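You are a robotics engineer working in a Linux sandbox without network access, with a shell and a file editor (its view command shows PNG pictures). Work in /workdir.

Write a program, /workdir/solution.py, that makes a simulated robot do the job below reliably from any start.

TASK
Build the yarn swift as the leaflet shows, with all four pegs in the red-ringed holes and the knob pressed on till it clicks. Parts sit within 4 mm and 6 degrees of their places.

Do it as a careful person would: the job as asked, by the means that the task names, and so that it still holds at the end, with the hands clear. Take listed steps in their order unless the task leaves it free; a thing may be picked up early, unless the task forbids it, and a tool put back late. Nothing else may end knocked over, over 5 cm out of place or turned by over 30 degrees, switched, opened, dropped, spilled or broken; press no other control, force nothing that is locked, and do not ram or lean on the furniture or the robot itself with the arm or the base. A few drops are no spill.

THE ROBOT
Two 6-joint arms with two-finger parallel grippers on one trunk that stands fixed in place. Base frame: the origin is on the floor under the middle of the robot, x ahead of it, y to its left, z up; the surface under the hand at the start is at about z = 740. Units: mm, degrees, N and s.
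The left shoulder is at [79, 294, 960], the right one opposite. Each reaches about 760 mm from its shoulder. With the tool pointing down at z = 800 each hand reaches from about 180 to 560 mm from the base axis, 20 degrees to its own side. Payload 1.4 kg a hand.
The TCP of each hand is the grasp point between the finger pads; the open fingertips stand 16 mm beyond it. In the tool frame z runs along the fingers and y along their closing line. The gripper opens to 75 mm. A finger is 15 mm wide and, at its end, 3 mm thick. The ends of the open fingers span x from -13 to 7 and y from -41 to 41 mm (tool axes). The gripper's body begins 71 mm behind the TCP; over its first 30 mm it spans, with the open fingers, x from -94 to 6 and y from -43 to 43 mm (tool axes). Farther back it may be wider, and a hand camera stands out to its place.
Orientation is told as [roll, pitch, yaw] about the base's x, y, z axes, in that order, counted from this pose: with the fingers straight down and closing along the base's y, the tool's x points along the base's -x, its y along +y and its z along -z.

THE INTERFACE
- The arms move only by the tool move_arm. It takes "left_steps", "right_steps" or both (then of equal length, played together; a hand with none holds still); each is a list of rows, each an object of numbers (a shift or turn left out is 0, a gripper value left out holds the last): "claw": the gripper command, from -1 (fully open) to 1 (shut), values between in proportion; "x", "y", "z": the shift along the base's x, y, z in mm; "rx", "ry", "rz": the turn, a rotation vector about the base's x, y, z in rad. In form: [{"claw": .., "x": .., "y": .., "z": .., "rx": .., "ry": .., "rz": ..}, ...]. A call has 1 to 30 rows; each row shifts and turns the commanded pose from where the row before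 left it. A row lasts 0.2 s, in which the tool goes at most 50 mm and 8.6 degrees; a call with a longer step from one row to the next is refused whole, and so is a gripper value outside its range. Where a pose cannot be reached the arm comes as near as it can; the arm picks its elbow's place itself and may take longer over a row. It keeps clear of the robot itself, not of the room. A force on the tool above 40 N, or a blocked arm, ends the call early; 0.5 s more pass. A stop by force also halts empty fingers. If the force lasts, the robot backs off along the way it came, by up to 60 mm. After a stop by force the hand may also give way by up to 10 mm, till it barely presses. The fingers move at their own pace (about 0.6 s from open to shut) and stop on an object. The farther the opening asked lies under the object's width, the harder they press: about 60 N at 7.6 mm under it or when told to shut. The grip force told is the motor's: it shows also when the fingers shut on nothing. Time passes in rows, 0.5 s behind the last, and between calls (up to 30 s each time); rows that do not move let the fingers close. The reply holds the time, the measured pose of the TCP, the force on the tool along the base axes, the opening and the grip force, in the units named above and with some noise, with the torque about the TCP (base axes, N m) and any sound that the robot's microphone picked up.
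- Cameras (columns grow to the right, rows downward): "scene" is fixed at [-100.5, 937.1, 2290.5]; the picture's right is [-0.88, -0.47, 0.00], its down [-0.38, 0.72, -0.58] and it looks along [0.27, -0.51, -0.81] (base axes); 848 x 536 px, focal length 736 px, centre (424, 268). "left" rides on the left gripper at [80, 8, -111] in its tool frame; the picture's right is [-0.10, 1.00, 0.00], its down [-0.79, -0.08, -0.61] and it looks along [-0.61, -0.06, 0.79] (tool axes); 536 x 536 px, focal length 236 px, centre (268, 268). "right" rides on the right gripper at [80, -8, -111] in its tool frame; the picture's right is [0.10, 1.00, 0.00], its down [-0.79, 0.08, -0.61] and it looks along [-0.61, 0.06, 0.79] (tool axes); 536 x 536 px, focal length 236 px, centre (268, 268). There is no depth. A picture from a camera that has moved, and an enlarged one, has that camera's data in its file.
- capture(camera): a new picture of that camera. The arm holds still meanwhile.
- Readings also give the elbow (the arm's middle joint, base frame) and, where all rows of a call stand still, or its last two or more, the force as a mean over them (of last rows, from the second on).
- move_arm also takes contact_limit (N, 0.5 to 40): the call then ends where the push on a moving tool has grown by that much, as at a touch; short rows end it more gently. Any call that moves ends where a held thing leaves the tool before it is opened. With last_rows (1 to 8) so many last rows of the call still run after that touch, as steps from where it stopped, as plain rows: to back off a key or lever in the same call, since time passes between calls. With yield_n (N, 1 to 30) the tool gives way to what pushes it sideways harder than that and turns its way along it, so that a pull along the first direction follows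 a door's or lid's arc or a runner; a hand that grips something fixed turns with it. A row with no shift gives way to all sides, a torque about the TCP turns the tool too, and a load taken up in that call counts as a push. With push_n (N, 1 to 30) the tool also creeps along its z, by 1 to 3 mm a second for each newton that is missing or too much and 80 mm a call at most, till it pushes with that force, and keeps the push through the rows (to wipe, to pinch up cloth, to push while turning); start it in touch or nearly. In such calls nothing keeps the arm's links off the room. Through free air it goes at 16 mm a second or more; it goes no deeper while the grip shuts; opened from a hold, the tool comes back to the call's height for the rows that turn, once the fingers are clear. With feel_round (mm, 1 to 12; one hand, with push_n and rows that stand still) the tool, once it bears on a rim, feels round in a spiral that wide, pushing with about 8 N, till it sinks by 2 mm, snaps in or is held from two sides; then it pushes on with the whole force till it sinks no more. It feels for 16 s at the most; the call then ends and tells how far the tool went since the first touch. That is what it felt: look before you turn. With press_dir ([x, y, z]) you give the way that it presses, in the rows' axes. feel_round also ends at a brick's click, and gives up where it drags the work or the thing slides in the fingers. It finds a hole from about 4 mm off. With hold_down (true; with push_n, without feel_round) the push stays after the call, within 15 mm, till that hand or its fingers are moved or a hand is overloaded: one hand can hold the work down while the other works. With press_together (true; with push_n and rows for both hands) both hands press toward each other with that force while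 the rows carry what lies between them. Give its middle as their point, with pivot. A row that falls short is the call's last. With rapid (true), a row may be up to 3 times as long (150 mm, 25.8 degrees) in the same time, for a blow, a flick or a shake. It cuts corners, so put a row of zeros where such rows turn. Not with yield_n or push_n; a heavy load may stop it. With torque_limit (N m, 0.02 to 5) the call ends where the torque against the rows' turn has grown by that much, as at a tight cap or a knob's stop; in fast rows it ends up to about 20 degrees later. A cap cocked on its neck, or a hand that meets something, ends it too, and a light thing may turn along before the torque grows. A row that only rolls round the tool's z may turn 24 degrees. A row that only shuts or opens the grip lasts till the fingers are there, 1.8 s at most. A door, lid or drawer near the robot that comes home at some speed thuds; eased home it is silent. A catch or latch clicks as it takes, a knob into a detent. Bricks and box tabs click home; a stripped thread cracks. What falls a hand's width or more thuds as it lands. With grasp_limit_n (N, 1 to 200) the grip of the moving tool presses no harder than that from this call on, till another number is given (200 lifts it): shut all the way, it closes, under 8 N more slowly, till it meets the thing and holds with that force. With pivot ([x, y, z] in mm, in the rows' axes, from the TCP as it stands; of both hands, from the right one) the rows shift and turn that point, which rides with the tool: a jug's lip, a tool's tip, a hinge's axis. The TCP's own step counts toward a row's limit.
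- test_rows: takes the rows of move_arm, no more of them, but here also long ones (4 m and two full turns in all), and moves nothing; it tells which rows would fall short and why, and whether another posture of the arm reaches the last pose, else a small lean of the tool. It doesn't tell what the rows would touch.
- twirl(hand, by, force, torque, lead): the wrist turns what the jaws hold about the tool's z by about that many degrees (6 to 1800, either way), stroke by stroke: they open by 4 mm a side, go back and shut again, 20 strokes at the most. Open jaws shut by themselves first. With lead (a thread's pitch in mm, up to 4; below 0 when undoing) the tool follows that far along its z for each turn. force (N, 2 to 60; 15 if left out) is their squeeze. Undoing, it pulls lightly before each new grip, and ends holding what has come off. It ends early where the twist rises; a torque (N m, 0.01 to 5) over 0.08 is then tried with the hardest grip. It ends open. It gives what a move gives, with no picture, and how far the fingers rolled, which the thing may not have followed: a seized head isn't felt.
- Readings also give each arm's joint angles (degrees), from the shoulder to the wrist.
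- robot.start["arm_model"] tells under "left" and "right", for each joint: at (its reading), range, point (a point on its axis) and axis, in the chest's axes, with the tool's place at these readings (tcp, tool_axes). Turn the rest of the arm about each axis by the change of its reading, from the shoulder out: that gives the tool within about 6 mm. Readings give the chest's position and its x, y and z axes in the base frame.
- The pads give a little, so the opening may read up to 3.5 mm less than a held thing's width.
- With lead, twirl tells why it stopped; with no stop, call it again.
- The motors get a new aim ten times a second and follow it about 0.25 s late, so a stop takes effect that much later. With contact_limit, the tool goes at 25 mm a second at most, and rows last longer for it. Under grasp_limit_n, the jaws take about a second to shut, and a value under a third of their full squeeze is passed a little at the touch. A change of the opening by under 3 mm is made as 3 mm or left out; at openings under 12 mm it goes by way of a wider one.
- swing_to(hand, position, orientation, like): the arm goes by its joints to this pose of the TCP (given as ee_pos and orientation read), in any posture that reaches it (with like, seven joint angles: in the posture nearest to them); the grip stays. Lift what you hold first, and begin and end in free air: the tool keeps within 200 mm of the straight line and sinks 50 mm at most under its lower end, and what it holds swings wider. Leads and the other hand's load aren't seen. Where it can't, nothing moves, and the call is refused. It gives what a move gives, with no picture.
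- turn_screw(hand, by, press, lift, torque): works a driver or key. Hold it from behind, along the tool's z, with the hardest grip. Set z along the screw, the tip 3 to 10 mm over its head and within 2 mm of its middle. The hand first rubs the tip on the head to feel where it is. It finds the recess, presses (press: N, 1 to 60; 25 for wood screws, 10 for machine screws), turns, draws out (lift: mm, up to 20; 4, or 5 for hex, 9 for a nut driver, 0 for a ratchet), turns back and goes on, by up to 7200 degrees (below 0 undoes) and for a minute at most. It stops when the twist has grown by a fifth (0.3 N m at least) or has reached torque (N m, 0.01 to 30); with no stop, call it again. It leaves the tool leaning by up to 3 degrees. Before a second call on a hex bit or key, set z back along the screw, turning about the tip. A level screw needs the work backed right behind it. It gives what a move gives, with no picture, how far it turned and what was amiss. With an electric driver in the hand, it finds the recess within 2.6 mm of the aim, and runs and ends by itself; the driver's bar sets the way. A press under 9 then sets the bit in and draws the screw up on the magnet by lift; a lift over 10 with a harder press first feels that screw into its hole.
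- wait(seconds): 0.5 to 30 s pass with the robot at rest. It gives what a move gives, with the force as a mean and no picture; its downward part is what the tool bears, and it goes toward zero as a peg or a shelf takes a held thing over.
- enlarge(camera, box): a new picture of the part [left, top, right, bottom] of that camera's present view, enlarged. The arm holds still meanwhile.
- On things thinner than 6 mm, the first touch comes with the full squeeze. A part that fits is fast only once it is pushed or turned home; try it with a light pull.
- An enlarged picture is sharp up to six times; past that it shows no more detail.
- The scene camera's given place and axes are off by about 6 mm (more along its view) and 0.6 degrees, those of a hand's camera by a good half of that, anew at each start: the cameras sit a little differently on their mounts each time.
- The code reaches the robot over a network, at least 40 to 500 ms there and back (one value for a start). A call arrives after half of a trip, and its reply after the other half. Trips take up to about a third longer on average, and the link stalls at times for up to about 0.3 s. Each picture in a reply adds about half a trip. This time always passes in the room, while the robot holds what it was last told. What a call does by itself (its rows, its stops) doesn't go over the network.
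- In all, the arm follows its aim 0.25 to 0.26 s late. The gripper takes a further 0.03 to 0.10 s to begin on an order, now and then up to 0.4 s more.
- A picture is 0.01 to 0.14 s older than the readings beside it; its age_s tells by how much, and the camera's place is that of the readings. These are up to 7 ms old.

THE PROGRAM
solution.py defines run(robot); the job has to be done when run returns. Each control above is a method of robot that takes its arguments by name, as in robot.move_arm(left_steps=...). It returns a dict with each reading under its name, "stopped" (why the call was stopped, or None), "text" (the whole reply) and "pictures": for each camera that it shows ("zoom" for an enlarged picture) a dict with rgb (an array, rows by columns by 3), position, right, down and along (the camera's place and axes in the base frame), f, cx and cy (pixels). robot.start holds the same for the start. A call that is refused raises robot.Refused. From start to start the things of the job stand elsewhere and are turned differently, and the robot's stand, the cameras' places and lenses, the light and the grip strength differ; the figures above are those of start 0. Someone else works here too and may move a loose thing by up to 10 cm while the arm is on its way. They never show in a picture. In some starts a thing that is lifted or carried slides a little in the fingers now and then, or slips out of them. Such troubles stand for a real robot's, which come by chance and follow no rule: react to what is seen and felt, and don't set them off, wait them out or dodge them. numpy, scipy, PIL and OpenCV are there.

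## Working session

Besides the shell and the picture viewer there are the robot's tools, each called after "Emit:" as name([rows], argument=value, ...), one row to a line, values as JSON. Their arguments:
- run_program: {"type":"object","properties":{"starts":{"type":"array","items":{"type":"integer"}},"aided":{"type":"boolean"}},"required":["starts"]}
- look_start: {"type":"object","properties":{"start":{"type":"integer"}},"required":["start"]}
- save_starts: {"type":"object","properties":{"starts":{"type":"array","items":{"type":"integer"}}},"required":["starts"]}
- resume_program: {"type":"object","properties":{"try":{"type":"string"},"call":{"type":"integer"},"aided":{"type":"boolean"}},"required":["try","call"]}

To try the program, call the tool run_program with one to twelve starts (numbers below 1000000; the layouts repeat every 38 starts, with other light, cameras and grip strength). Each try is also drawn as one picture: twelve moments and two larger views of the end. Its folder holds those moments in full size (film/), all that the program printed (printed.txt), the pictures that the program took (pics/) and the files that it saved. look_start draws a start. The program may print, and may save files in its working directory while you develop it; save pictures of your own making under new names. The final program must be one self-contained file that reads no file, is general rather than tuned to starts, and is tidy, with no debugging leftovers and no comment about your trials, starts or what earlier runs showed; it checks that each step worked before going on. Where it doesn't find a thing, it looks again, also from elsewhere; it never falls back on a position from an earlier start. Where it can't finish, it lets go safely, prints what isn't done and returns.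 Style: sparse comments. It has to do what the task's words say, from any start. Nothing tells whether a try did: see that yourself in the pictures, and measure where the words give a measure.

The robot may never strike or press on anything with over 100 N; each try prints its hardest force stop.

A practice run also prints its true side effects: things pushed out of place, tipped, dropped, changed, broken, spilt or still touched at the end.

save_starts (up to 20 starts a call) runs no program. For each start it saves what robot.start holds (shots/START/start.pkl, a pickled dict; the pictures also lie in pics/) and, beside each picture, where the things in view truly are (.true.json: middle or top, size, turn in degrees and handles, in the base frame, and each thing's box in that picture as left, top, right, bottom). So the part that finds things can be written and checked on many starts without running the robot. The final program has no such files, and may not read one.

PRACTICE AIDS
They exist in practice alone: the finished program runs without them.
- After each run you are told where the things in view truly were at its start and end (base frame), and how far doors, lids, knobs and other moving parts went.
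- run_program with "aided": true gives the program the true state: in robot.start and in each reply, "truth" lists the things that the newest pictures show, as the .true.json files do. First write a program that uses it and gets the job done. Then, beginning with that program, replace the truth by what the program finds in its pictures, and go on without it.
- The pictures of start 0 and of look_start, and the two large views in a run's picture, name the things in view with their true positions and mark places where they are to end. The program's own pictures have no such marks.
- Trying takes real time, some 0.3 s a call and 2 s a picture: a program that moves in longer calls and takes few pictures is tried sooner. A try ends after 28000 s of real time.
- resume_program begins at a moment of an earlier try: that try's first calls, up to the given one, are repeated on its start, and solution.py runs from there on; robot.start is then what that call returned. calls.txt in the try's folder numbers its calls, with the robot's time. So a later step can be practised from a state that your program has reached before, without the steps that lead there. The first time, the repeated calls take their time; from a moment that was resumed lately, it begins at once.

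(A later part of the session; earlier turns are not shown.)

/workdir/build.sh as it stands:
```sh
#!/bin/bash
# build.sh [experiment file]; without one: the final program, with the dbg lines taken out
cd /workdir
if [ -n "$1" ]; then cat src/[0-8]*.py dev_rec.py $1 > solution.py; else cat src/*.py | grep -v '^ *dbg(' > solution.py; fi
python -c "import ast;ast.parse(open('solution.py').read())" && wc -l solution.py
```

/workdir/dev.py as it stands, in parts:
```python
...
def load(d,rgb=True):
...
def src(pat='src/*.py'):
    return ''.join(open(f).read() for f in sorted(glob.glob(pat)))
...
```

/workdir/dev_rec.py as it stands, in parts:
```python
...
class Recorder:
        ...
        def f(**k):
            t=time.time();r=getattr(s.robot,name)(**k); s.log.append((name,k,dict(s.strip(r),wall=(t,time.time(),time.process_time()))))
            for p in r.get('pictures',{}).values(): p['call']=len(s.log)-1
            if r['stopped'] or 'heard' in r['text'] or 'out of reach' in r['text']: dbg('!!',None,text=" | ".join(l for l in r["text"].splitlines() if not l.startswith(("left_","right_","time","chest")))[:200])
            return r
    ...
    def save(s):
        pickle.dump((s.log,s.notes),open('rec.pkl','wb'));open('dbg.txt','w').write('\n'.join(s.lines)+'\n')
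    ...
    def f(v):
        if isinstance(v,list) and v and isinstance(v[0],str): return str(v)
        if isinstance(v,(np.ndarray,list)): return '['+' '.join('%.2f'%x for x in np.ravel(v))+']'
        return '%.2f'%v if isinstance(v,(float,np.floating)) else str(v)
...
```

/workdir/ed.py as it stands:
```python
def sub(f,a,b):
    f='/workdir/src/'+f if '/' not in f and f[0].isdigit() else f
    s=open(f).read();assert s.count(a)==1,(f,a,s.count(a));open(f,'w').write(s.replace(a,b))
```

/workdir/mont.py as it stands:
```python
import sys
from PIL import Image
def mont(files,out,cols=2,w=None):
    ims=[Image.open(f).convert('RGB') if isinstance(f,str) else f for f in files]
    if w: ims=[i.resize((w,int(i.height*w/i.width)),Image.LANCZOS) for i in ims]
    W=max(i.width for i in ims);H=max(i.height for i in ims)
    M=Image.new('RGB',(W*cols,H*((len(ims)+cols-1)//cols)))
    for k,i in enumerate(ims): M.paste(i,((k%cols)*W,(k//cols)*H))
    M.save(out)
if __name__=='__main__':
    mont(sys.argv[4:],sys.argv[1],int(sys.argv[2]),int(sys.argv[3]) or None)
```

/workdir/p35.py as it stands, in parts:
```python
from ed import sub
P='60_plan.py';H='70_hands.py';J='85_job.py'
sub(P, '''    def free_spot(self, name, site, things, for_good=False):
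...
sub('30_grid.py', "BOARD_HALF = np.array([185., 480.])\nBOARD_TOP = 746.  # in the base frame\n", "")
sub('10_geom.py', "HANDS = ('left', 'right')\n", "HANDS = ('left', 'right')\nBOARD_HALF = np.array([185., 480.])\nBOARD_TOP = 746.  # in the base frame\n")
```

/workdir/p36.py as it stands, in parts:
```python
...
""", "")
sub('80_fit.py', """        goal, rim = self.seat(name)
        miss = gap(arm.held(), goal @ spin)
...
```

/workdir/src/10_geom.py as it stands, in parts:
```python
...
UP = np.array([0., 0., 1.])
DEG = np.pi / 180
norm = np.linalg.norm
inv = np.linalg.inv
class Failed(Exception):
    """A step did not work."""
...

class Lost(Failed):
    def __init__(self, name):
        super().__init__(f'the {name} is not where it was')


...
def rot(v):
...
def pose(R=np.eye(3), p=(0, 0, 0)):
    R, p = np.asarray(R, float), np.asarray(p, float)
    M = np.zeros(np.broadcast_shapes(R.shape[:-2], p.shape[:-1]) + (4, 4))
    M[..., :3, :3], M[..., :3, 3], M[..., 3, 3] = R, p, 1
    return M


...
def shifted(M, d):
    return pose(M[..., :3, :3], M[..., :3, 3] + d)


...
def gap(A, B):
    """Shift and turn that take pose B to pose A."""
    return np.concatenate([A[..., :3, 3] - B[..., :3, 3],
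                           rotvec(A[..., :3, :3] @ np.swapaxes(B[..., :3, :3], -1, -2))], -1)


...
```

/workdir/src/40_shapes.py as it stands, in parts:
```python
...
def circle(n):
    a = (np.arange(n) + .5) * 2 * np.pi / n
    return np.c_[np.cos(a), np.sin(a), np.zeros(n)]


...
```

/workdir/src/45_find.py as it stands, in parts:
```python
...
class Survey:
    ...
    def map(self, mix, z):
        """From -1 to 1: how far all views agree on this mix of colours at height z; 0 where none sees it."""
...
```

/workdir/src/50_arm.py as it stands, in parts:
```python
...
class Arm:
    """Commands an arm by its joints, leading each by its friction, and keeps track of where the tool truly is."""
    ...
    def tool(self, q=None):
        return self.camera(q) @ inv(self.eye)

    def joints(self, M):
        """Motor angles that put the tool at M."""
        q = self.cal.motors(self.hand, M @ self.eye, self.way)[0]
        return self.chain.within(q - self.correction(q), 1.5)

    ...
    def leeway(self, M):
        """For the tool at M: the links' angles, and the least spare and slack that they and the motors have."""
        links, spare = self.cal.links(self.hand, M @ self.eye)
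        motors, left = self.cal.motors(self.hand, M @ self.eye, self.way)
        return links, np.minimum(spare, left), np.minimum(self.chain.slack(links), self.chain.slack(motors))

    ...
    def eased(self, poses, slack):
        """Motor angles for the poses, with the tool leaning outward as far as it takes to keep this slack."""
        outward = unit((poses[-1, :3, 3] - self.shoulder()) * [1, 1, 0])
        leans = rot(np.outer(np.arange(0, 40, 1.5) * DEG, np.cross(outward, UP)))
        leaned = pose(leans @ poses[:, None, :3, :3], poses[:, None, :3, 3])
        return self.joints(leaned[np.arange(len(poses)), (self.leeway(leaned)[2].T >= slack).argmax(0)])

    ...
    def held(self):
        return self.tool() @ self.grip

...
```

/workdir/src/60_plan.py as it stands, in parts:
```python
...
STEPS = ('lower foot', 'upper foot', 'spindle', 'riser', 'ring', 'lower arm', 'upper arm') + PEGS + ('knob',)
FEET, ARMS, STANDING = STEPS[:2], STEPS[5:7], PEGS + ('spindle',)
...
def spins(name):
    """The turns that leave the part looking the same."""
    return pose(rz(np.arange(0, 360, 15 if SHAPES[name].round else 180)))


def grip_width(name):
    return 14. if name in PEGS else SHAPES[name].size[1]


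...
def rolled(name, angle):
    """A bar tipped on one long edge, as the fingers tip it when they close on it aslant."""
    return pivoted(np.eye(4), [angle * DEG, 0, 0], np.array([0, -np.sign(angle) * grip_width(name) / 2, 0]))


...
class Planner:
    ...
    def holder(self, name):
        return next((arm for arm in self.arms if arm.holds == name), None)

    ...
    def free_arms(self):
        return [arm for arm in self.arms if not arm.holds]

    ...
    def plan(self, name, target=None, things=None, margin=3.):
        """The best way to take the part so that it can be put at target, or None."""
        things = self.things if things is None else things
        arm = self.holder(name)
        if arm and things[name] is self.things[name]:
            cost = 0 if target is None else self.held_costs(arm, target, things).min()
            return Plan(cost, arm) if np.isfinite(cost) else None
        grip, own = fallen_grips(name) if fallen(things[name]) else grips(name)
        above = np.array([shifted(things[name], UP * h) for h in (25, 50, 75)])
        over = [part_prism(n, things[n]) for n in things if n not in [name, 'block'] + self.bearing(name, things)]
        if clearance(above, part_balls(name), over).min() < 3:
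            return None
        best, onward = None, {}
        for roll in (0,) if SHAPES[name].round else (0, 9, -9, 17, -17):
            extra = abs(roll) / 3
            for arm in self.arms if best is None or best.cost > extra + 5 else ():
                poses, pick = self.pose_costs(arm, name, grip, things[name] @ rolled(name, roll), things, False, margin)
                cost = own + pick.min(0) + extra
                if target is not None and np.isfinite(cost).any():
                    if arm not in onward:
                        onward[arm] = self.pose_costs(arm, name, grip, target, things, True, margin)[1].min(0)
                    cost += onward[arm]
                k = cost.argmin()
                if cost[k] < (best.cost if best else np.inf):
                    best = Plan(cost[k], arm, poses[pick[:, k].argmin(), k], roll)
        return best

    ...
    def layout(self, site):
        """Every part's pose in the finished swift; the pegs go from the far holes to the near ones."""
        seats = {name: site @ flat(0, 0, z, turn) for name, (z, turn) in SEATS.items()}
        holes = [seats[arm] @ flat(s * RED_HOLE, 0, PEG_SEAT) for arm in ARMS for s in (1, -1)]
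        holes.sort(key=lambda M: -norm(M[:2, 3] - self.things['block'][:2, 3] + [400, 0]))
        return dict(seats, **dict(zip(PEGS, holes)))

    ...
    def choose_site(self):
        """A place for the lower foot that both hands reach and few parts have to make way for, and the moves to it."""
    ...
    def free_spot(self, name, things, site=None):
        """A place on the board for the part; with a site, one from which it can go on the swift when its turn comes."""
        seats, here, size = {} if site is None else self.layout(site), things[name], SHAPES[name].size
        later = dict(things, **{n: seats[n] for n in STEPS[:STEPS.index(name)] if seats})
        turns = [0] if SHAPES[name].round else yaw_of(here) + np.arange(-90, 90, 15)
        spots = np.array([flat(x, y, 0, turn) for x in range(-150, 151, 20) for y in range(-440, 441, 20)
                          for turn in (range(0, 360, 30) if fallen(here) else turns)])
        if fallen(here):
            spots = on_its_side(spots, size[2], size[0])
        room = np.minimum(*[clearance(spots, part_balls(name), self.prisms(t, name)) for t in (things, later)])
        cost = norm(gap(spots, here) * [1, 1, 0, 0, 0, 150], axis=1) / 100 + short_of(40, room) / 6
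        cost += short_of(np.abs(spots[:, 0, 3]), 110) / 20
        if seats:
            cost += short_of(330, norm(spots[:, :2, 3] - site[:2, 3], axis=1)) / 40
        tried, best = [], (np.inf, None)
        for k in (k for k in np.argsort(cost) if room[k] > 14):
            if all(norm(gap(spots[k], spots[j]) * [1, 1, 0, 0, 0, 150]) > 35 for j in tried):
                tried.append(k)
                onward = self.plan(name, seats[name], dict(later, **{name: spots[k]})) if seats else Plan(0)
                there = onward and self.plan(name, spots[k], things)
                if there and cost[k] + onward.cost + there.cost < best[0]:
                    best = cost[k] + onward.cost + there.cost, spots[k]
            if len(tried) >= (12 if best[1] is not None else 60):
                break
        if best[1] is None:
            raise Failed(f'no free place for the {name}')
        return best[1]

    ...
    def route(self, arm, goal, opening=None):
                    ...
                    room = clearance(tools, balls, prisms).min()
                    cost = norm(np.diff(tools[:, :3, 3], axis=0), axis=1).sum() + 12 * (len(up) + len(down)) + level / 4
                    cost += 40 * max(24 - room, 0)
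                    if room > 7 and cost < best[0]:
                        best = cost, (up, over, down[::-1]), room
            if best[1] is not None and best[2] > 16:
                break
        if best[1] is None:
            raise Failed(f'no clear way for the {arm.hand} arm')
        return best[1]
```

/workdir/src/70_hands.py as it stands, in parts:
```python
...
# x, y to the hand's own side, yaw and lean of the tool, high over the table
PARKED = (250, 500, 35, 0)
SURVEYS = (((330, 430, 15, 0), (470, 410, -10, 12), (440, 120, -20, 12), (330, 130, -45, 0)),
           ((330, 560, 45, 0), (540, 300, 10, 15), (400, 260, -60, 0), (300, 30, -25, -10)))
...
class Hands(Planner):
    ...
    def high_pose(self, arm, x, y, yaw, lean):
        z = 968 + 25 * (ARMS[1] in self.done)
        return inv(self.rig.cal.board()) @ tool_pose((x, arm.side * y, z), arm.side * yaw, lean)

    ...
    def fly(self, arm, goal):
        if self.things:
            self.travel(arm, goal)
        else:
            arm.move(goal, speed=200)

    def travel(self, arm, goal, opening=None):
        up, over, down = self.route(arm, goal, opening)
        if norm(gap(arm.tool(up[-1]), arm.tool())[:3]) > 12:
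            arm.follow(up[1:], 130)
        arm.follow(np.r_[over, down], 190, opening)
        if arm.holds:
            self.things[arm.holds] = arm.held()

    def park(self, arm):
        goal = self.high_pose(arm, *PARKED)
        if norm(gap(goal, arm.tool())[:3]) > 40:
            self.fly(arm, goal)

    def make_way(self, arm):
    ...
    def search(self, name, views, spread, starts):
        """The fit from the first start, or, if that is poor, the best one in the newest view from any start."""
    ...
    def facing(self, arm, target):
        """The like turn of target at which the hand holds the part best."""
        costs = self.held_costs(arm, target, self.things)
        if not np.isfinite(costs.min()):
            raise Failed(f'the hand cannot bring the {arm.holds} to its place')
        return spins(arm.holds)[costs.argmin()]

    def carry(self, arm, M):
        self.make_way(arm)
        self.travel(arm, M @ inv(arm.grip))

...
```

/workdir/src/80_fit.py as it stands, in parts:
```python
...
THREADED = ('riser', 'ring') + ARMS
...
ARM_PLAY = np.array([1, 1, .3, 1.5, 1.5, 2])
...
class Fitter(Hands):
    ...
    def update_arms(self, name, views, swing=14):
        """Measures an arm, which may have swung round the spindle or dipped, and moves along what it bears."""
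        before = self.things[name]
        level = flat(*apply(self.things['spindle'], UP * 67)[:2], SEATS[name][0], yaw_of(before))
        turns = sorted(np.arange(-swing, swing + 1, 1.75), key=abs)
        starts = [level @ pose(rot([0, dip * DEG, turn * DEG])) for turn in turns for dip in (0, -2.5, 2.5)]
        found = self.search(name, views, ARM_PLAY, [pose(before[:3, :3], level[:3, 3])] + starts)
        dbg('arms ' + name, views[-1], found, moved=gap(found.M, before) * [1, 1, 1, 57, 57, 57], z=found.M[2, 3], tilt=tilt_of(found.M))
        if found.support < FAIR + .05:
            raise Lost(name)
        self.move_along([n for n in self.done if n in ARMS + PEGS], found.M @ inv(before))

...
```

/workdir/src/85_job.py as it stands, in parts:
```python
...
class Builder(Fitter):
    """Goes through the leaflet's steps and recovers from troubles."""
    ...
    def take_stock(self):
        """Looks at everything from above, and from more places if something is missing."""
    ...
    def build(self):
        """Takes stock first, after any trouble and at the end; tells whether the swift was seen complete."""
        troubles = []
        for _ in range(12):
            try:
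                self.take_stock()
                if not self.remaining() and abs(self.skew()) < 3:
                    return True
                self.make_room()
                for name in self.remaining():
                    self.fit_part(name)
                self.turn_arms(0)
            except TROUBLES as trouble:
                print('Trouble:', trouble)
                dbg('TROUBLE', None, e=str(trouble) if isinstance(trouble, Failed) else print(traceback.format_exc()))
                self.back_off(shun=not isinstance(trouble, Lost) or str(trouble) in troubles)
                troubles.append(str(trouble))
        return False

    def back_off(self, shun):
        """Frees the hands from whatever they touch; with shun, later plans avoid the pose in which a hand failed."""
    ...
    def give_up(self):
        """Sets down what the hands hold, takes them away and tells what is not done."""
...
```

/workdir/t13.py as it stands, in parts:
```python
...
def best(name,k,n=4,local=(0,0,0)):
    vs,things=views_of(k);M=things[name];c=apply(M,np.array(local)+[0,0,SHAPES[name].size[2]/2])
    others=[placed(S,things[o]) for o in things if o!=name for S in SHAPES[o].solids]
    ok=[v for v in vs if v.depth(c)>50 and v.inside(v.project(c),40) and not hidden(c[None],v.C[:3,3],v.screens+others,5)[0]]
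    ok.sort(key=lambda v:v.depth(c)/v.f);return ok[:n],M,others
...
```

```bash
cd /workdir && cat > p37.py <<'E'
from ed import sub
P='60_plan.py';H='70_hands.py';J='85_job.py';F='80_fit.py'
sub(P, """        cost = norm(gap(spots, here)""", """        arm = self.holder(name)
        if arm:
            _, spare, slack = arm.leeway(spots[:, None] @ spins(name) @ inv(arm.grip))
            room *= (np.minimum(spare, slack) > 6).any(1)
        cost = norm(gap(spots, here)""")
sub(P, "if len(tried) >= (12 if best[1] is not None else 60):", "if len(tried) >= (12 if best[1] is not None else 100):")
sub(H, "PARKED = (250, 500, 35, 0)\n", "PARKED = ((250, 500, 35, 0), (340, 530, 0, 0), (330, 560, -30, 0))\n")
sub(H, """        goal = self.high_pose(arm, *PARKED)
        if norm(gap(goal, arm.tool())[:3]) > 40:
            self.fly(arm, goal)
""", '''        """Takes the hand out to its own side, to the first of its places there that it can get to with its load."""
        goals = [self.high_pose(arm, *place) for place in PARKED]
        if min(norm(gap(goal, arm.tool())[:3]) for goal in goals) < 40:
            return
        for goal in goals[:-1]:
            with contextlib.suppress(Blocked):
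                return self.fly(arm, goal)
        return self.fly(arm, goals[-1])
''')
sub(P, "raise Failed(f'no clear way for the {arm.hand} arm')", "raise Blocked(f'no clear way for the {arm.hand} arm')")
sub('10_geom.py', '''class Lost(Failed):''', '''class Blocked(Failed):
    """There is no route to a pose."""


class Lost(Failed):''')
sub(F, """        starts = [level @ pose(rot([0, dip * DEG, turn * DEG])) for turn in turns for dip in (0, -2.5, 2.5)]
        found = self.search(name, views, ARM_PLAY, [pose(before[:3, :3], level[:3, 3])] + starts)
""", """        starts = [pose(before[:3, :3], level[:3, 3] + d) for d in np.r_[np.zeros((1, 3)), circle(6) * 3, circle(8) * 6]]
        starts += [level @ pose(rot([0, dip * DEG, turn * DEG])) for turn in turns for dip in (0, -2.5, 2.5)]
        found = self.search(name, views, ARM_PLAY, starts)
""")
E
python p37.py; cat t20.py; grep -n PARKED *.py src/*.py | grep -v "^solution\|^p3" | cut -c1-80
```

```text
from dev import *
exec(src('src/[1-6]*.py'))
L=pickle.load(open('layouts.pkl','rb'))
class R: pass
def setup(k):
    r=R();r.start=pickle.load(open(f'shots/{k}/start.pkl','rb'));B,things=L[k];rig=Rig(r);rig.cal.guess=B;P=Planner(rig);P.things=dict(things);return P,B
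if __name__=='__main__':
  for k in map(int,sys.argv[1:]) if sys.argv[1:] else range(26):
    P,B=setup(k);t=time.time();site=P.choose_site();S=B@site
    seats=P.layout(site);th=dict(P.things);mv=P.in_the_way(site,th);out=[]
    for n in mv: del th[n]
    for n in STEPS:
        if n in th:
            p=P.plan(n,seats[n],th);out.append('%s%.1f/%d'%(p.arm.hand[0],p.cost,round(np.arcsin(p.grip[0,2])/DEG)) if p else 'NONE')
        else: out.append('-')
        th[n]=seats[n]
    print(k,'%.0fs'%(time.time()-t),S[:2,3].astype(int),int(yaw_of(S)),'stay'*(site is P.things['lower foot']),mv,' '.join(out),flush=True)
keep_018.py:1293:PARKED = (250, 500, 35, 0)
keep_018.py:1380:        goal = self.high_pose(arm, *PARKED)
t22.py:6:    for p in (PARKED,)+SURVEY:
t92.py:8:goal=j.high_pose(arm,*PARKED);balls=np.r_[hand_balls(arm.opening),part_
src/70_hands.py:8:PARKED = ((250, 500, 35, 0), (340, 530, 0, 0), (330, 560, -30,
src/70_hands.py:82:        goals = [self.high_pose(arm, *place) for place in PAR
```

```bash
cd /workdir && cat > t95.py <<'E'
"""offline: after a trouble at each step, can the hands park, survey, come back, and set the part down?"""
from dev import *
exec(src('src/[0-8]*.py'));dbg=lambda *a,**k:None
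L=pickle.load(open('layouts.pkl','rb'))
class R: pass
def follow(self,qs,speed,claw=None,free=True):
    self.q=qs[-1]
    if claw: self.opening=claw
Arm.follow=follow
for k in map(int,sys.argv[1:]):
    r=R();r.start=pickle.load(open(f'shots/{k}/start.pkl','rb'));j=Builder(r);j.rig.cal.guess,things=L[k];j.things=dict(things)
    t0=time.time();site,moves=j.choose_site();seats=j.layout(site);out=[]
    for a in j.arms: a.q=a.joints(j.high_pose(a,*PARKED[0]))
    def tr(tag,f):
        try: return f() or True
        except Failed as e: out.append(f'[{n}: {tag}: {e}]');return False
    def recover(a,T):
        for b in j.arms: tr('park',lambda:j.park(b))
        if a.holds and norm(gap(a.tool(),j.high_pose(a,*PARKED[0]))[:3])>40: out.append('p2')
        for b in j.free_arms():
            for p in SURVEYS[0]+SURVEYS[1]: tr('survey%s'%(p,),lambda:j.fly(b,j.high_pose(b,*p)))
            tr('repark',lambda:j.park(b))
        q,th=a.q,dict(j.things)
        spot=tr('spot',lambda:j.free_spot(a.holds,j.things,site if a.holds!='lower foot' else None))
        if spot is not False: tr('aside',lambda:j.carry(a,shifted(spot@j.facing(a,spot),UP*22)))
        a.q,j.things=q,th
        tr('back',lambda:j.travel(a,T))
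    for n,M in moves+[(n,seats[n]) for n in STEPS[1:]]:
        if M is seats[n] and not j.done: j.done.append(FEET[0])
        p=j.plan(n,M)
        if not p: out.append('NOPLAN '+n)
        else:
            a=p.arm;a.q=a.joints(shifted(p.pick,UP*28));a.holds,a.grip,a.opening=n,inv(p.pick)@j.things[n]@rolled(n,p.roll),grip_width(n);j.things[n]=a.held()
            goal=M@j.facing(a,M);T=shifted(goal,UP*(max(94-M[2,3],0)+30 if n in THREADED else 55))@inv(a.grip)
            a.q=a.eased(T[None],2)[0];j.things[n]=a.held();recover(a,T)
            a.holds=None;a.q=a.joints(j.high_pose(a,*PARKED[0]))
        j.things[n]=M
        if M is seats[n]: j.done.append(n)
    print(k,'%.0fs'%(time.time()-t0),' '.join(out)[:600],flush=True)
E
(OMP_NUM_THREADS=1 timeout 560 python t95.py 0 1 2 3 4 5 6 7 > o1.txt 2>&1 & OMP_NUM_THREADS=1 timeout 560 python t95.py 22 13 14 15 16 17 18 19 > o2.txt 2>&1; wait); cat o1.txt o2.txt
```

```text
Traceback (most recent call last):
  File "/workdir/t95.py", line 35, in <module>
    a.q=a.eased(T[None],2)[0];j.things[n]=a.held();recover(a,T)
                                                   ~~~~~~~^^^^^
  File "/workdir/t95.py", line 24, in recover
    spot=tr('spot',lambda:j.free_spot(a.holds,j.things,site if a.holds!='lower foot' else None))
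  File "/workdir/t95.py", line 15, in tr
    try: return f() or True
                ^^^^^^^^^^^
ValueError: The truth value of an array with more than one element is ambiguous. Use a.any() or a.all()
Traceback (most recent call last):
  File "/workdir/t95.py", line 35, in <module>
    a.q=a.eased(T[None],2)[0];j.things[n]=a.held();recover(a,T)
                                                   ~~~~~~~^^^^^
  File "/workdir/t95.py", line 24, in recover
    spot=tr('spot',lambda:j.free_spot(a.holds,j.things,site if a.holds!='lower foot' else None))
  File "/workdir/t95.py", line 15, in tr
    try: return f() or True
                ^^^^^^^^^^^
ValueError: The truth value of an array with more than one element is ambiguous. Use a.any() or a.all()
```

```bash
cd /workdir && sed -i 's/try: return f() or True/try: return f()/' t95.py; (OMP_NUM_THREADS=1 timeout 560 python t95.py 0 1 2 3 4 5 6 7 > o1.txt 2>&1 & OMP_NUM_THREADS=1 timeout 560 python t95.py 22 13 14 15 16 17 18 19 > o2.txt 2>&1; wait); cat o1.txt o2.txt
```

```text
0 70s p2
1 76s p2 p2
2 77s p2
3 73s p2 p2
4 72s p2
5 92s p2 p2
6 71s p2
22 96s p2 p2
13 65s p2
14 85s p2 p2
15 75s p2 p2
16 102s p2 p2 p2
17 77s p2 p2
```

```bash
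cd /workdir && cat > p38.py <<'E'
from ed import sub
J='85_job.py'
sub(J, "        for _ in range(12):\n            try:\n                self.take_stock()", "        for _ in range(20):\n            try:\n                self.take_stock()")
sub(J, """                troubles.append(str(trouble))
""", """                troubles.append(str(trouble))
                if troubles[-6:].count(str(trouble)) == 6:
                    break
""")
E
python p38.py; cat > ex13.py <<'E'


def run(robot):
    robot = Recorder(robot)
    job = robot.job = Builder(robot)
    rng = np.random.default_rng(int(abs(robot.start['left_ee_pos'][0]) * 10))
    left = {n: rng.integers(2, 6) for n in STEPS if rng.random() < .6}
    real = job.sight

    def sight(arm):
        view = real(arm)
        if arm.holds in left:
            left[arm.holds] -= 1
            if left[arm.holds] == 0:
                raise Lost('test thing for ' + arm.holds) if rng.random() < .5 else Failed('test at ' + arm.holds)
        return view
    job.sight = sight
    try:
        if job.build():
            print('The swift is built.')
        else:
            job.give_up()
    except Exception:
        print(traceback.format_exc()[-900:])
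    finally:
        print('calls', len(robot.log), 'time', robot.log[-1][2].get('time'), 'cpu %.0f' % time.process_time())
        robot.save()
E
./build.sh ex13.py
```

```text
2409 solution.py
```

Emit:
run_program(starts=[98,101,115,116,117,118])

```text
start 98: the program ran to its end; ended at 1343 s after 784 calls; force stops 0; side effects: none; picture: runs/032_start98/film.png
truly, at the start (base frame, mm): lower swift foot middle [528.0, -120.0, 758.0], turned -175.0 degrees; upper swift foot middle [603.0, 178.0, 758.0], turned -84.0 degrees; swift spindle middle [504.0, -325.0, 795.0], turned -90.0 degrees; swift riser middle [596.0, 369.0, 761.0], turned -4.0 degrees; bearing ring middle [469.0, 33.0, 750.0], turned -162.0 degrees; lower swift arm middle [355.0, 224.0, 755.0], turned -90.0 degrees; upper swift arm middle [354.0, -252.0, 755.0], turned -90.0 degrees; swift peg middle [504.0, -225.0, 805.0], turned -90.0 degrees; swift peg middle [504.0, -275.0, 805.0], turned -90.0 degrees; swift peg middle [504.0, -375.0, 805.0], turned -90.0 degrees; swift peg middle [504.0, -425.0, 805.0], turned -90.0 degrees; swift knob middle [517.0, 449.0, 757.0], turned 90.0 degrees; peg block middle [504.0, -325.0, 756.0], turned -90.0 degrees; blue project board middle [484.0, -15.0, 743.0], turned -90.0 degrees
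truly, at the end (base frame, mm): lower swift foot middle [416.0, -100.0, 758.0], turned -130.0 degrees; upper swift foot middle [416.0, -100.0, 758.0], turned -40.0 degrees; swift riser middle [417.0, -100.0, 785.0], turned -25.0 degrees; bearing ring middle [417.0, -100.0, 804.0], turned -169.0 degrees; lower swift arm middle [417.0, -100.0, 817.0], turned -87.0 degrees; upper swift arm middle [417.0, -100.0, 817.0], turned -176.0 degrees; swift peg middle [572.0, -90.0, 865.0], turned -56.0 degrees; swift peg middle [409.0, 54.0, 865.0], turned -42.0 degrees; swift peg middle [425.0, -255.0, 865.0], turned -101.0 degrees; swift peg middle [263.0, -111.0, 865.0], turned -72.0 degrees; swift knob middle [417.0, -100.0, 840.0], turned 65.0 degrees; peg block middle [504.0, -325.0, 756.0], turned -90.0 degrees
Trouble: the upper foot is not where it was
Trouble: the test thing for upper foot is not where it was
Trouble: test at spindle
Trouble: the test thing for riser is not where it was
Trouble: test at ring
Trouble: the test thing for lower arm is not where it was
Trouble: test at upper arm
Trouble: test at peg 1
Trouble: the test thing for peg 3 is not where it was
Trouble: the test thing for peg 4 is not where it was
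Trouble: the test thing for knob is not where it was
The swift is built.
calls 785 time 1342.6 cpu 220

start 101: the program ran to its end; ended at 1081 s after 568 calls; force stops 0; side effects: none; picture: runs/032_start101/film.png
truly, at the start (base frame, mm): lower swift foot middle [423.0, -64.0, 758.0], turned -89.0 degrees; upper swift foot middle [357.0, 367.0, 758.0], turned -93.0 degrees; swift spindle middle [407.0, -374.0, 795.0], turned -89.0 degrees; swift riser middle [482.0, 59.0, 761.0], turned -124.0 degrees; bearing ring middle [333.0, -59.0, 750.0], turned 100.0 degrees; lower swift arm middle [252.0, 154.0, 755.0], turned -89.0 degrees; upper swift arm middle [263.0, -320.0, 755.0], turned 75.0 degrees; swift peg middle [405.0, -274.0, 805.0], turned -89.0 degrees; swift peg middle [406.0, -324.0, 805.0], turned -89.0 degrees; swift peg middle [407.0, -424.0, 805.0], turned -89.0 degrees; swift peg middle [408.0, -474.0, 805.0], turned -89.0 degrees; swift knob middle [444.0, 392.0, 757.0], turned -179.0 degrees; peg block middle [407.0, -374.0, 756.0], turned -89.0 degrees; blue project board middle [383.0, -65.0, 743.0], turned -89.0 degrees
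truly, at the end (base frame, mm): lower swift foot middle [400.0, -19.0, 758.0], turned 161.0 degrees; upper swift foot middle [399.0, -19.0, 758.0], turned 71.0 degrees; swift riser middle [399.0, -19.0, 785.0], turned -177.0 degrees; lower swift arm middle [398.0, -19.0, 817.0], turned 26.0 degrees; upper swift arm middle [398.0, -19.0, 817.0], turned -65.0 degrees; swift peg middle [538.0, 49.0, 865.0], turned -79.0 degrees; swift peg middle [332.0, 121.0, 865.0], turned -35.0 degrees; swift peg middle [464.0, -159.0, 865.0], turned -19.0 degrees; swift peg middle [259.0, -87.0, 865.0], turned -34.0 degrees; swift knob middle [398.0, -19.0, 840.0], turned 161.0 degrees; peg block middle [406.0, -374.0, 756.0], turned -90.0 degrees
Trouble: the test thing for upper foot is not where it was
Trouble: test at riser
Trouble: test at upper arm
Trouble: the test thing for peg 1 is not where it was
The swift is built.
calls 569 time 1080.7 cpu 207

start 115: the program ran to its end; ended at 982 s after 538 calls; force stops 0; side effects: none; picture: runs/032_start115/film.png
truly, at the start (base frame, mm): lower swift foot middle [533.0, 19.0, 758.0], turned -112.0 degrees; upper swift foot middle [382.0, 385.0, 758.0], turned -86.0 degrees; swift spindle middle [451.0, -280.0, 795.0], turned -90.0 degrees; swift riser middle [379.0, 173.0, 761.0], turned -113.0 degrees; bearing ring middle [248.0, 249.0, 750.0], turned 99.0 degrees; lower swift arm middle [301.0, 268.0, 755.0], turned -90.0 degrees; upper swift arm middle [287.0, -297.0, 755.0], turned 80.0 degrees; swift peg middle [451.0, -180.0, 805.0], turned -90.0 degrees; swift peg middle [451.0, -230.0, 805.0], turned -90.0 degrees; swift peg middle [451.0, -330.0, 805.0], turned -90.0 degrees; swift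 peg middle [451.0, -380.0, 805.0], turned -90.0 degrees; swift knob middle [487.0, 188.0, 757.0], turned 97.0 degrees; blue project board middle [431.0, 30.0, 743.0], turned -90.0 degrees; peg block middle [451.0, -280.0, 756.0], turned -90.0 degrees
truly, at the end (base frame, mm): lower swift foot middle [386.0, -25.0, 758.0], turned -86.0 degrees; upper swift foot middle [386.0, -25.0, 758.0], turned 4.0 degrees; swift riser middle [386.0, -24.0, 785.0], turned 178.0 degrees; lower swift arm middle [386.0, -24.0, 817.0], turned -42.0 degrees; upper swift arm middle [386.0, -25.0, 817.0], turned 49.0 degrees; swift peg middle [488.0, 91.0, 865.0], turned -41.0 degrees; swift peg middle [502.0, -128.0, 865.0], turned -72.0 degrees; swift peg middle [270.0, 79.0, 865.0], turned -11.0 degrees; swift peg middle [283.0, -141.0, 865.0], turned -41.0 degrees; swift knob middle [386.0, -24.0, 840.0], turned 115.0 degrees; peg block middle [450.0, -280.0, 756.0], turned -90.0 degrees
Trouble: test at riser
Trouble: the test thing for ring is not where it was
Trouble: the test thing for upper arm is not where it was
Trouble: test at peg 1
The swift is built.
calls 539 time 981.8 cpu 151

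start 116: the program ran to its end; ended at 1442 s after 719 calls; force stops 0; side effects: none; picture: runs/032_start116/film.png
truly, at the start (base frame, mm): lower swift foot middle [430.0, -146.0, 758.0], turned -167.0 degrees; upper swift foot middle [491.0, 59.0, 758.0], turned 89.0 degrees; swift spindle middle [399.0, -350.0, 795.0], turned -90.0 degrees; swift riser middle [477.0, 260.0, 761.0], turned 90.0 degrees; bearing ring middle [481.0, 403.0, 750.0], turned -178.0 degrees; lower swift arm middle [249.0, 198.0, 755.0], turned -90.0 degrees; upper swift arm middle [249.0, -278.0, 755.0], turned -90.0 degrees; swift peg middle [399.0, -250.0, 805.0], turned -90.0 degrees; swift peg middle [399.0, -300.0, 805.0], turned -90.0 degrees; swift peg middle [399.0, -400.0, 805.0], turned -90.0 degrees; swift peg middle [399.0, -450.0, 805.0], turned -90.0 degrees; swift knob middle [341.0, -64.0, 757.0], turned -141.0 degrees; blue project board middle [379.0, -40.0, 743.0], turned -90.0 degrees; peg block middle [399.0, -350.0, 756.0], turned -90.0 degrees
truly, at the end (base frame, mm): lower swift foot middle [398.0, -59.0, 758.0], turned -65.0 degrees; upper swift foot middle [398.0, -59.0, 758.0], turned -155.0 degrees; swift riser middle [398.0, -59.0, 785.0], turned 100.0 degrees; lower swift arm middle [397.0, -59.0, 817.0], turned 160.0 degrees; upper swift arm middle [397.0, -59.0, 817.0], turned -110.0 degrees; swift peg middle [450.0, 87.0, 865.0], turned -5.0 degrees; swift peg middle [544.0, -111.0, 865.0], turned -35.0 degrees; swift peg middle [251.0, -8.0, 865.0], turned -50.0 degrees; swift peg middle [344.0, -205.0, 865.0], turned -50.0 degrees; swift knob middle [398.0, -59.0, 840.0], turned -132.0 degrees; peg block middle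 [398.0, -350.0, 756.0], turned -90.0 degrees
Trouble: the test thing for spindle is not where it was
Trouble: test at riser
Trouble: the test thing for ring is not where it was
Trouble: test at lower arm
Trouble: test at peg 1
Trouble: the test thing for peg 3 is not where it was
Trouble: the peg 4 is not where it was
Trouble: the test thing for knob is not where it was
The swift is built.
calls 720 time 1441.8 cpu 253

start 117: the program ran to its end; ended at 1245 s after 692 calls; force stops 0; side effects: none; picture: runs/032_start117/film.png
truly, at the start (base frame, mm): lower swift foot middle [519.0, -4.0, 758.0], turned 91.0 degrees; upper swift foot middle [565.0, 296.0, 758.0], turned -177.0 degrees; swift spindle middle [501.0, -280.0, 795.0], turned -90.0 degrees; swift riser middle [611.0, 434.0, 761.0], turned 167.0 degrees; bearing ring middle [512.0, 352.0, 750.0], turned -179.0 degrees; lower swift arm middle [329.0, 257.0, 755.0], turned -88.0 degrees; upper swift arm middle [351.0, -208.0, 755.0], turned -90.0 degrees; swift peg middle [501.0, -180.0, 805.0], turned -90.0 degrees; swift peg middle [501.0, -230.0, 805.0], turned -90.0 degrees; swift peg middle [501.0, -330.0, 805.0], turned -90.0 degrees; swift peg middle [501.0, -380.0, 805.0], turned -90.0 degrees; swift knob middle [574.0, 495.0, 757.0], turned -128.0 degrees; peg block middle [501.0, -280.0, 756.0], turned -90.0 degrees
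truly, at the end (base frame, mm): lower swift foot middle [417.0, -60.0, 758.0], turned 54.0 degrees; upper swift foot middle [417.0, -60.0, 758.0], turned 144.0 degrees; swift riser middle [417.0, -60.0, 785.0], turned 101.0 degrees; lower swift arm middle [417.0, -60.0, 817.0], turned -81.0 degrees; upper swift arm middle [417.0, -59.0, 817.0], turned -171.0 degrees; swift peg middle [570.0, -36.0, 865.0], turned -21.0 degrees; swift peg middle [393.0, 94.0, 865.0], turned -81.0 degrees; swift peg middle [440.0, -213.0, 865.0], turned -35.0 degrees; swift peg middle [263.0, -83.0, 865.0], turned -112.0 degrees; swift knob middle [417.0, -60.0, 840.0], turned -133.0 degrees; peg block middle [500.0, -280.0, 756.0], turned -90.0 degrees
Trouble: the test thing for upper foot is not where it was
Trouble: test at spindle
Trouble: test at ring
Trouble: test at lower arm
Trouble: the test thing for upper arm is not where it was
Trouble: test at peg 2
The swift is built.
calls 693 time 1244.5 cpu 176

start 118: the program ran to its end; ended at 1631 s after 751 calls; force stops 0; side effects: none; picture: runs/032_start118/film.png
truly, at the start (base frame, mm): lower swift foot middle [569.0, -6.0, 758.0], turned -46.0 degrees; upper swift foot middle [424.0, 321.0, 758.0], turned -90.0 degrees; swift spindle middle [503.0, -298.0, 795.0], turned -90.0 degrees; swift riser middle [589.0, 392.0, 761.0], turned 77.0 degrees; bearing ring middle [601.0, 236.0, 750.0], turned -38.0 degrees; lower swift arm middle [349.0, 249.0, 755.0], turned -90.0 degrees; upper swift arm middle [378.0, -341.0, 755.0], turned 107.0 degrees; swift peg middle [502.0, -198.0, 805.0], turned -90.0 degrees; swift peg middle [503.0, -248.0, 805.0], turned -90.0 degrees; swift peg middle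 [503.0, -348.0, 805.0], turned -90.0 degrees; swift peg middle [504.0, -398.0, 805.0], turned -90.0 degrees; swift knob middle [520.0, 310.0, 757.0], turned -93.0 degrees; peg block middle [503.0, -298.0, 756.0], turned -90.0 degrees; blue project board middle [481.0, 11.0, 743.0], turned -90.0 degrees
truly, at the end (base frame, mm): lower swift foot middle [415.0, -57.0, 758.0], turned -90.0 degrees; upper swift foot middle [415.0, -57.0, 758.0], turned 180.0 degrees; swift riser middle [414.0, -56.0, 785.0], turned 61.0 degrees; lower swift arm middle [414.0, -56.0, 817.0], turned -45.0 degrees; upper swift arm middle [414.0, -56.0, 817.0], turned -135.0 degrees; swift peg middle [523.0, 54.0, 865.0], turned -75.0 degrees; swift peg middle [524.0, -165.0, 865.0], turned -31.0 degrees; swift peg middle [304.0, 54.0, 865.0], turned -44.0 degrees; swift peg middle [305.0, -166.0, 865.0], turned -59.0 degrees; swift knob middle [414.0, -56.0, 840.0], turned 161.0 degrees; peg block middle [504.0, -299.0, 756.0], turned -89.0 degrees
Trouble: the test thing for riser is not where it was
Trouble: test at ring
Trouble: the left arm stopped short: out of reach
Trouble: the test thing for upper arm is not where it was
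Trouble: test at peg 1
Trouble: test at peg 2
Trouble: test at peg 3
Trouble: the test thing for knob is not where it was
The swift is built.
calls 752 time 1630.8 cpu 237
```

```bash
cd /workdir && ls src && wc -l src/* && ls runs | tail -8
```

```text
10_geom.py
20_kin.py
30_grid.py
40_shapes.py
45_find.py
50_arm.py
60_plan.py
70_hands.py
80_fit.py
85_job.py
90_run.py
   143 src/10_geom.py
   177 src/20_kin.py
   121 src/30_grid.py
   213 src/40_shapes.py
   150 src/45_find.py
   295 src/50_arm.py
   418 src/60_plan.py
   270 src/70_hands.py
   314 src/80_fit.py
   235 src/85_job.py
     8 src/90_run.py
  2344 total
031_start98
031_start99
032_start101
032_start115
032_start116
032_start117
032_start118
032_start98
```

```bash
cd /workdir && cat lg.sh build.sh && grep -n "stopped short\|not where it was" runs/032_start11[68]/printed.txt
```

```text
#!/usr/bin/env python
import sys,re
a=sys.argv
for l in open(f'/workdir/runs/{a[1]}/dbg.txt'):
    c=l.split()[0] if l.strip() else ''
    if c.isdigit() and int(a[2])<=int(c)<=int(a[3]) and not(len(a)>4 and a[4] and re.search(a[4],l)):
        l=re.sub(r' slid=.*','',l.rstrip());l=re.sub(r'-?0\.00\b','0',l);l=re.sub(r'(?<![0-9])0\.','.',l);print(l[:int(a[5]) if len(a)>5 else 130])
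#!/bin/bash
# build.sh [experiment file]; without one: the final program, with the dbg lines taken out
cd /workdir
if [ -n "$1" ]; then cat src/[0-8]*.py dev_rec.py $1 > solution.py; else cat src/*.py | grep -v '^ *dbg(' > solution.py; fi
python -c "import ast;ast.parse(open('solution.py').read())" && wc -l solution.py
runs/032_start116/printed.txt:1:Trouble: the test thing for spindle is not where it was
runs/032_start116/printed.txt:3:Trouble: the test thing for ring is not where it was
runs/032_start116/printed.txt:6:Trouble: the test thing for peg 3 is not where it was
runs/032_start116/printed.txt:7:Trouble: the peg 4 is not where it was
runs/032_start116/printed.txt:8:Trouble: the test thing for knob is not where it was
runs/032_start118/printed.txt:1:Trouble: the test thing for riser is not where it was
runs/032_start118/printed.txt:3:Trouble: the left arm stopped short: out of reach
runs/032_start118/printed.txt:4:Trouble: the test thing for upper arm is not where it was
runs/032_start118/printed.txt:8:Trouble: the test thing for knob is not where it was
```

```bash
cd /workdir && ./build.sh && python lint.py; wc -c solution.py; cat runs/032_start118/printed.txt runs/032_start116/printed.txt | cut -c1-200; grep -n -i "trouble\|out of reach" runs/032_start118/dbg.txt | cut -c1-160 | head; grep -n -i "trouble" runs/032_start116/dbg.txt | cut -c1-160 | head
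```

```text
2305 solution.py
undefined set()
long [] blank []
111740 solution.py
Trouble: the test thing for riser is not where it was
Trouble: test at ring
Trouble: the left arm stopped short: out of reach
Trouble: the test thing for upper arm is not where it was
Trouble: test at peg 1
Trouble: test at peg 2
Trouble: test at peg 3
Trouble: the test thing for knob is not where it was
The swift is built.
calls 752 time 1630.8 cpu 237
Trouble: the test thing for spindle is not where it was
Trouble: test at riser
Trouble: the test thing for ring is not where it was
Trouble: test at lower arm
Trouble: test at peg 1
Trouble: the test thing for peg 3 is not where it was
Trouble: the peg 4 is not where it was
Trouble: the test thing for knob is not where it was
The swift is built.
calls 720 time 1441.8 cpu 253
208:175 TROUBLE e=the test thing for riser is not where it was
261:226 TROUBLE e=test at ring
412:356 !! text=left hand out of reach, approached as far as the arm can: row 1 (row 1: the arm can't take that pose from this posture; short by 0.0 mm and 3.0 
413:356 TROUBLE e=the left arm stopped short: out of reach
459:401 TROUBLE e=the test thing for upper arm is not where it was
565:473 TROUBLE e=test at peg 1
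622:527 TROUBLE e=test at peg 2
714:600 TROUBLE e=test at peg 3
803:679 TROUBLE e=the test thing for knob is not where it was
128:119 TROUBLE e=the test thing for spindle is not where it was
206:172 TROUBLE e=test at riser
281:239 TROUBLE e=the test thing for ring is not where it was
360:319 TROUBLE e=test at lower arm
556:464 TROUBLE e=test at peg 1
669:551 TROUBLE e=the test thing for peg 3 is not where it was
730:594 TROUBLE e=the peg 4 is not where it was
800:663 TROUBLE e=the test thing for knob is not where it was
```

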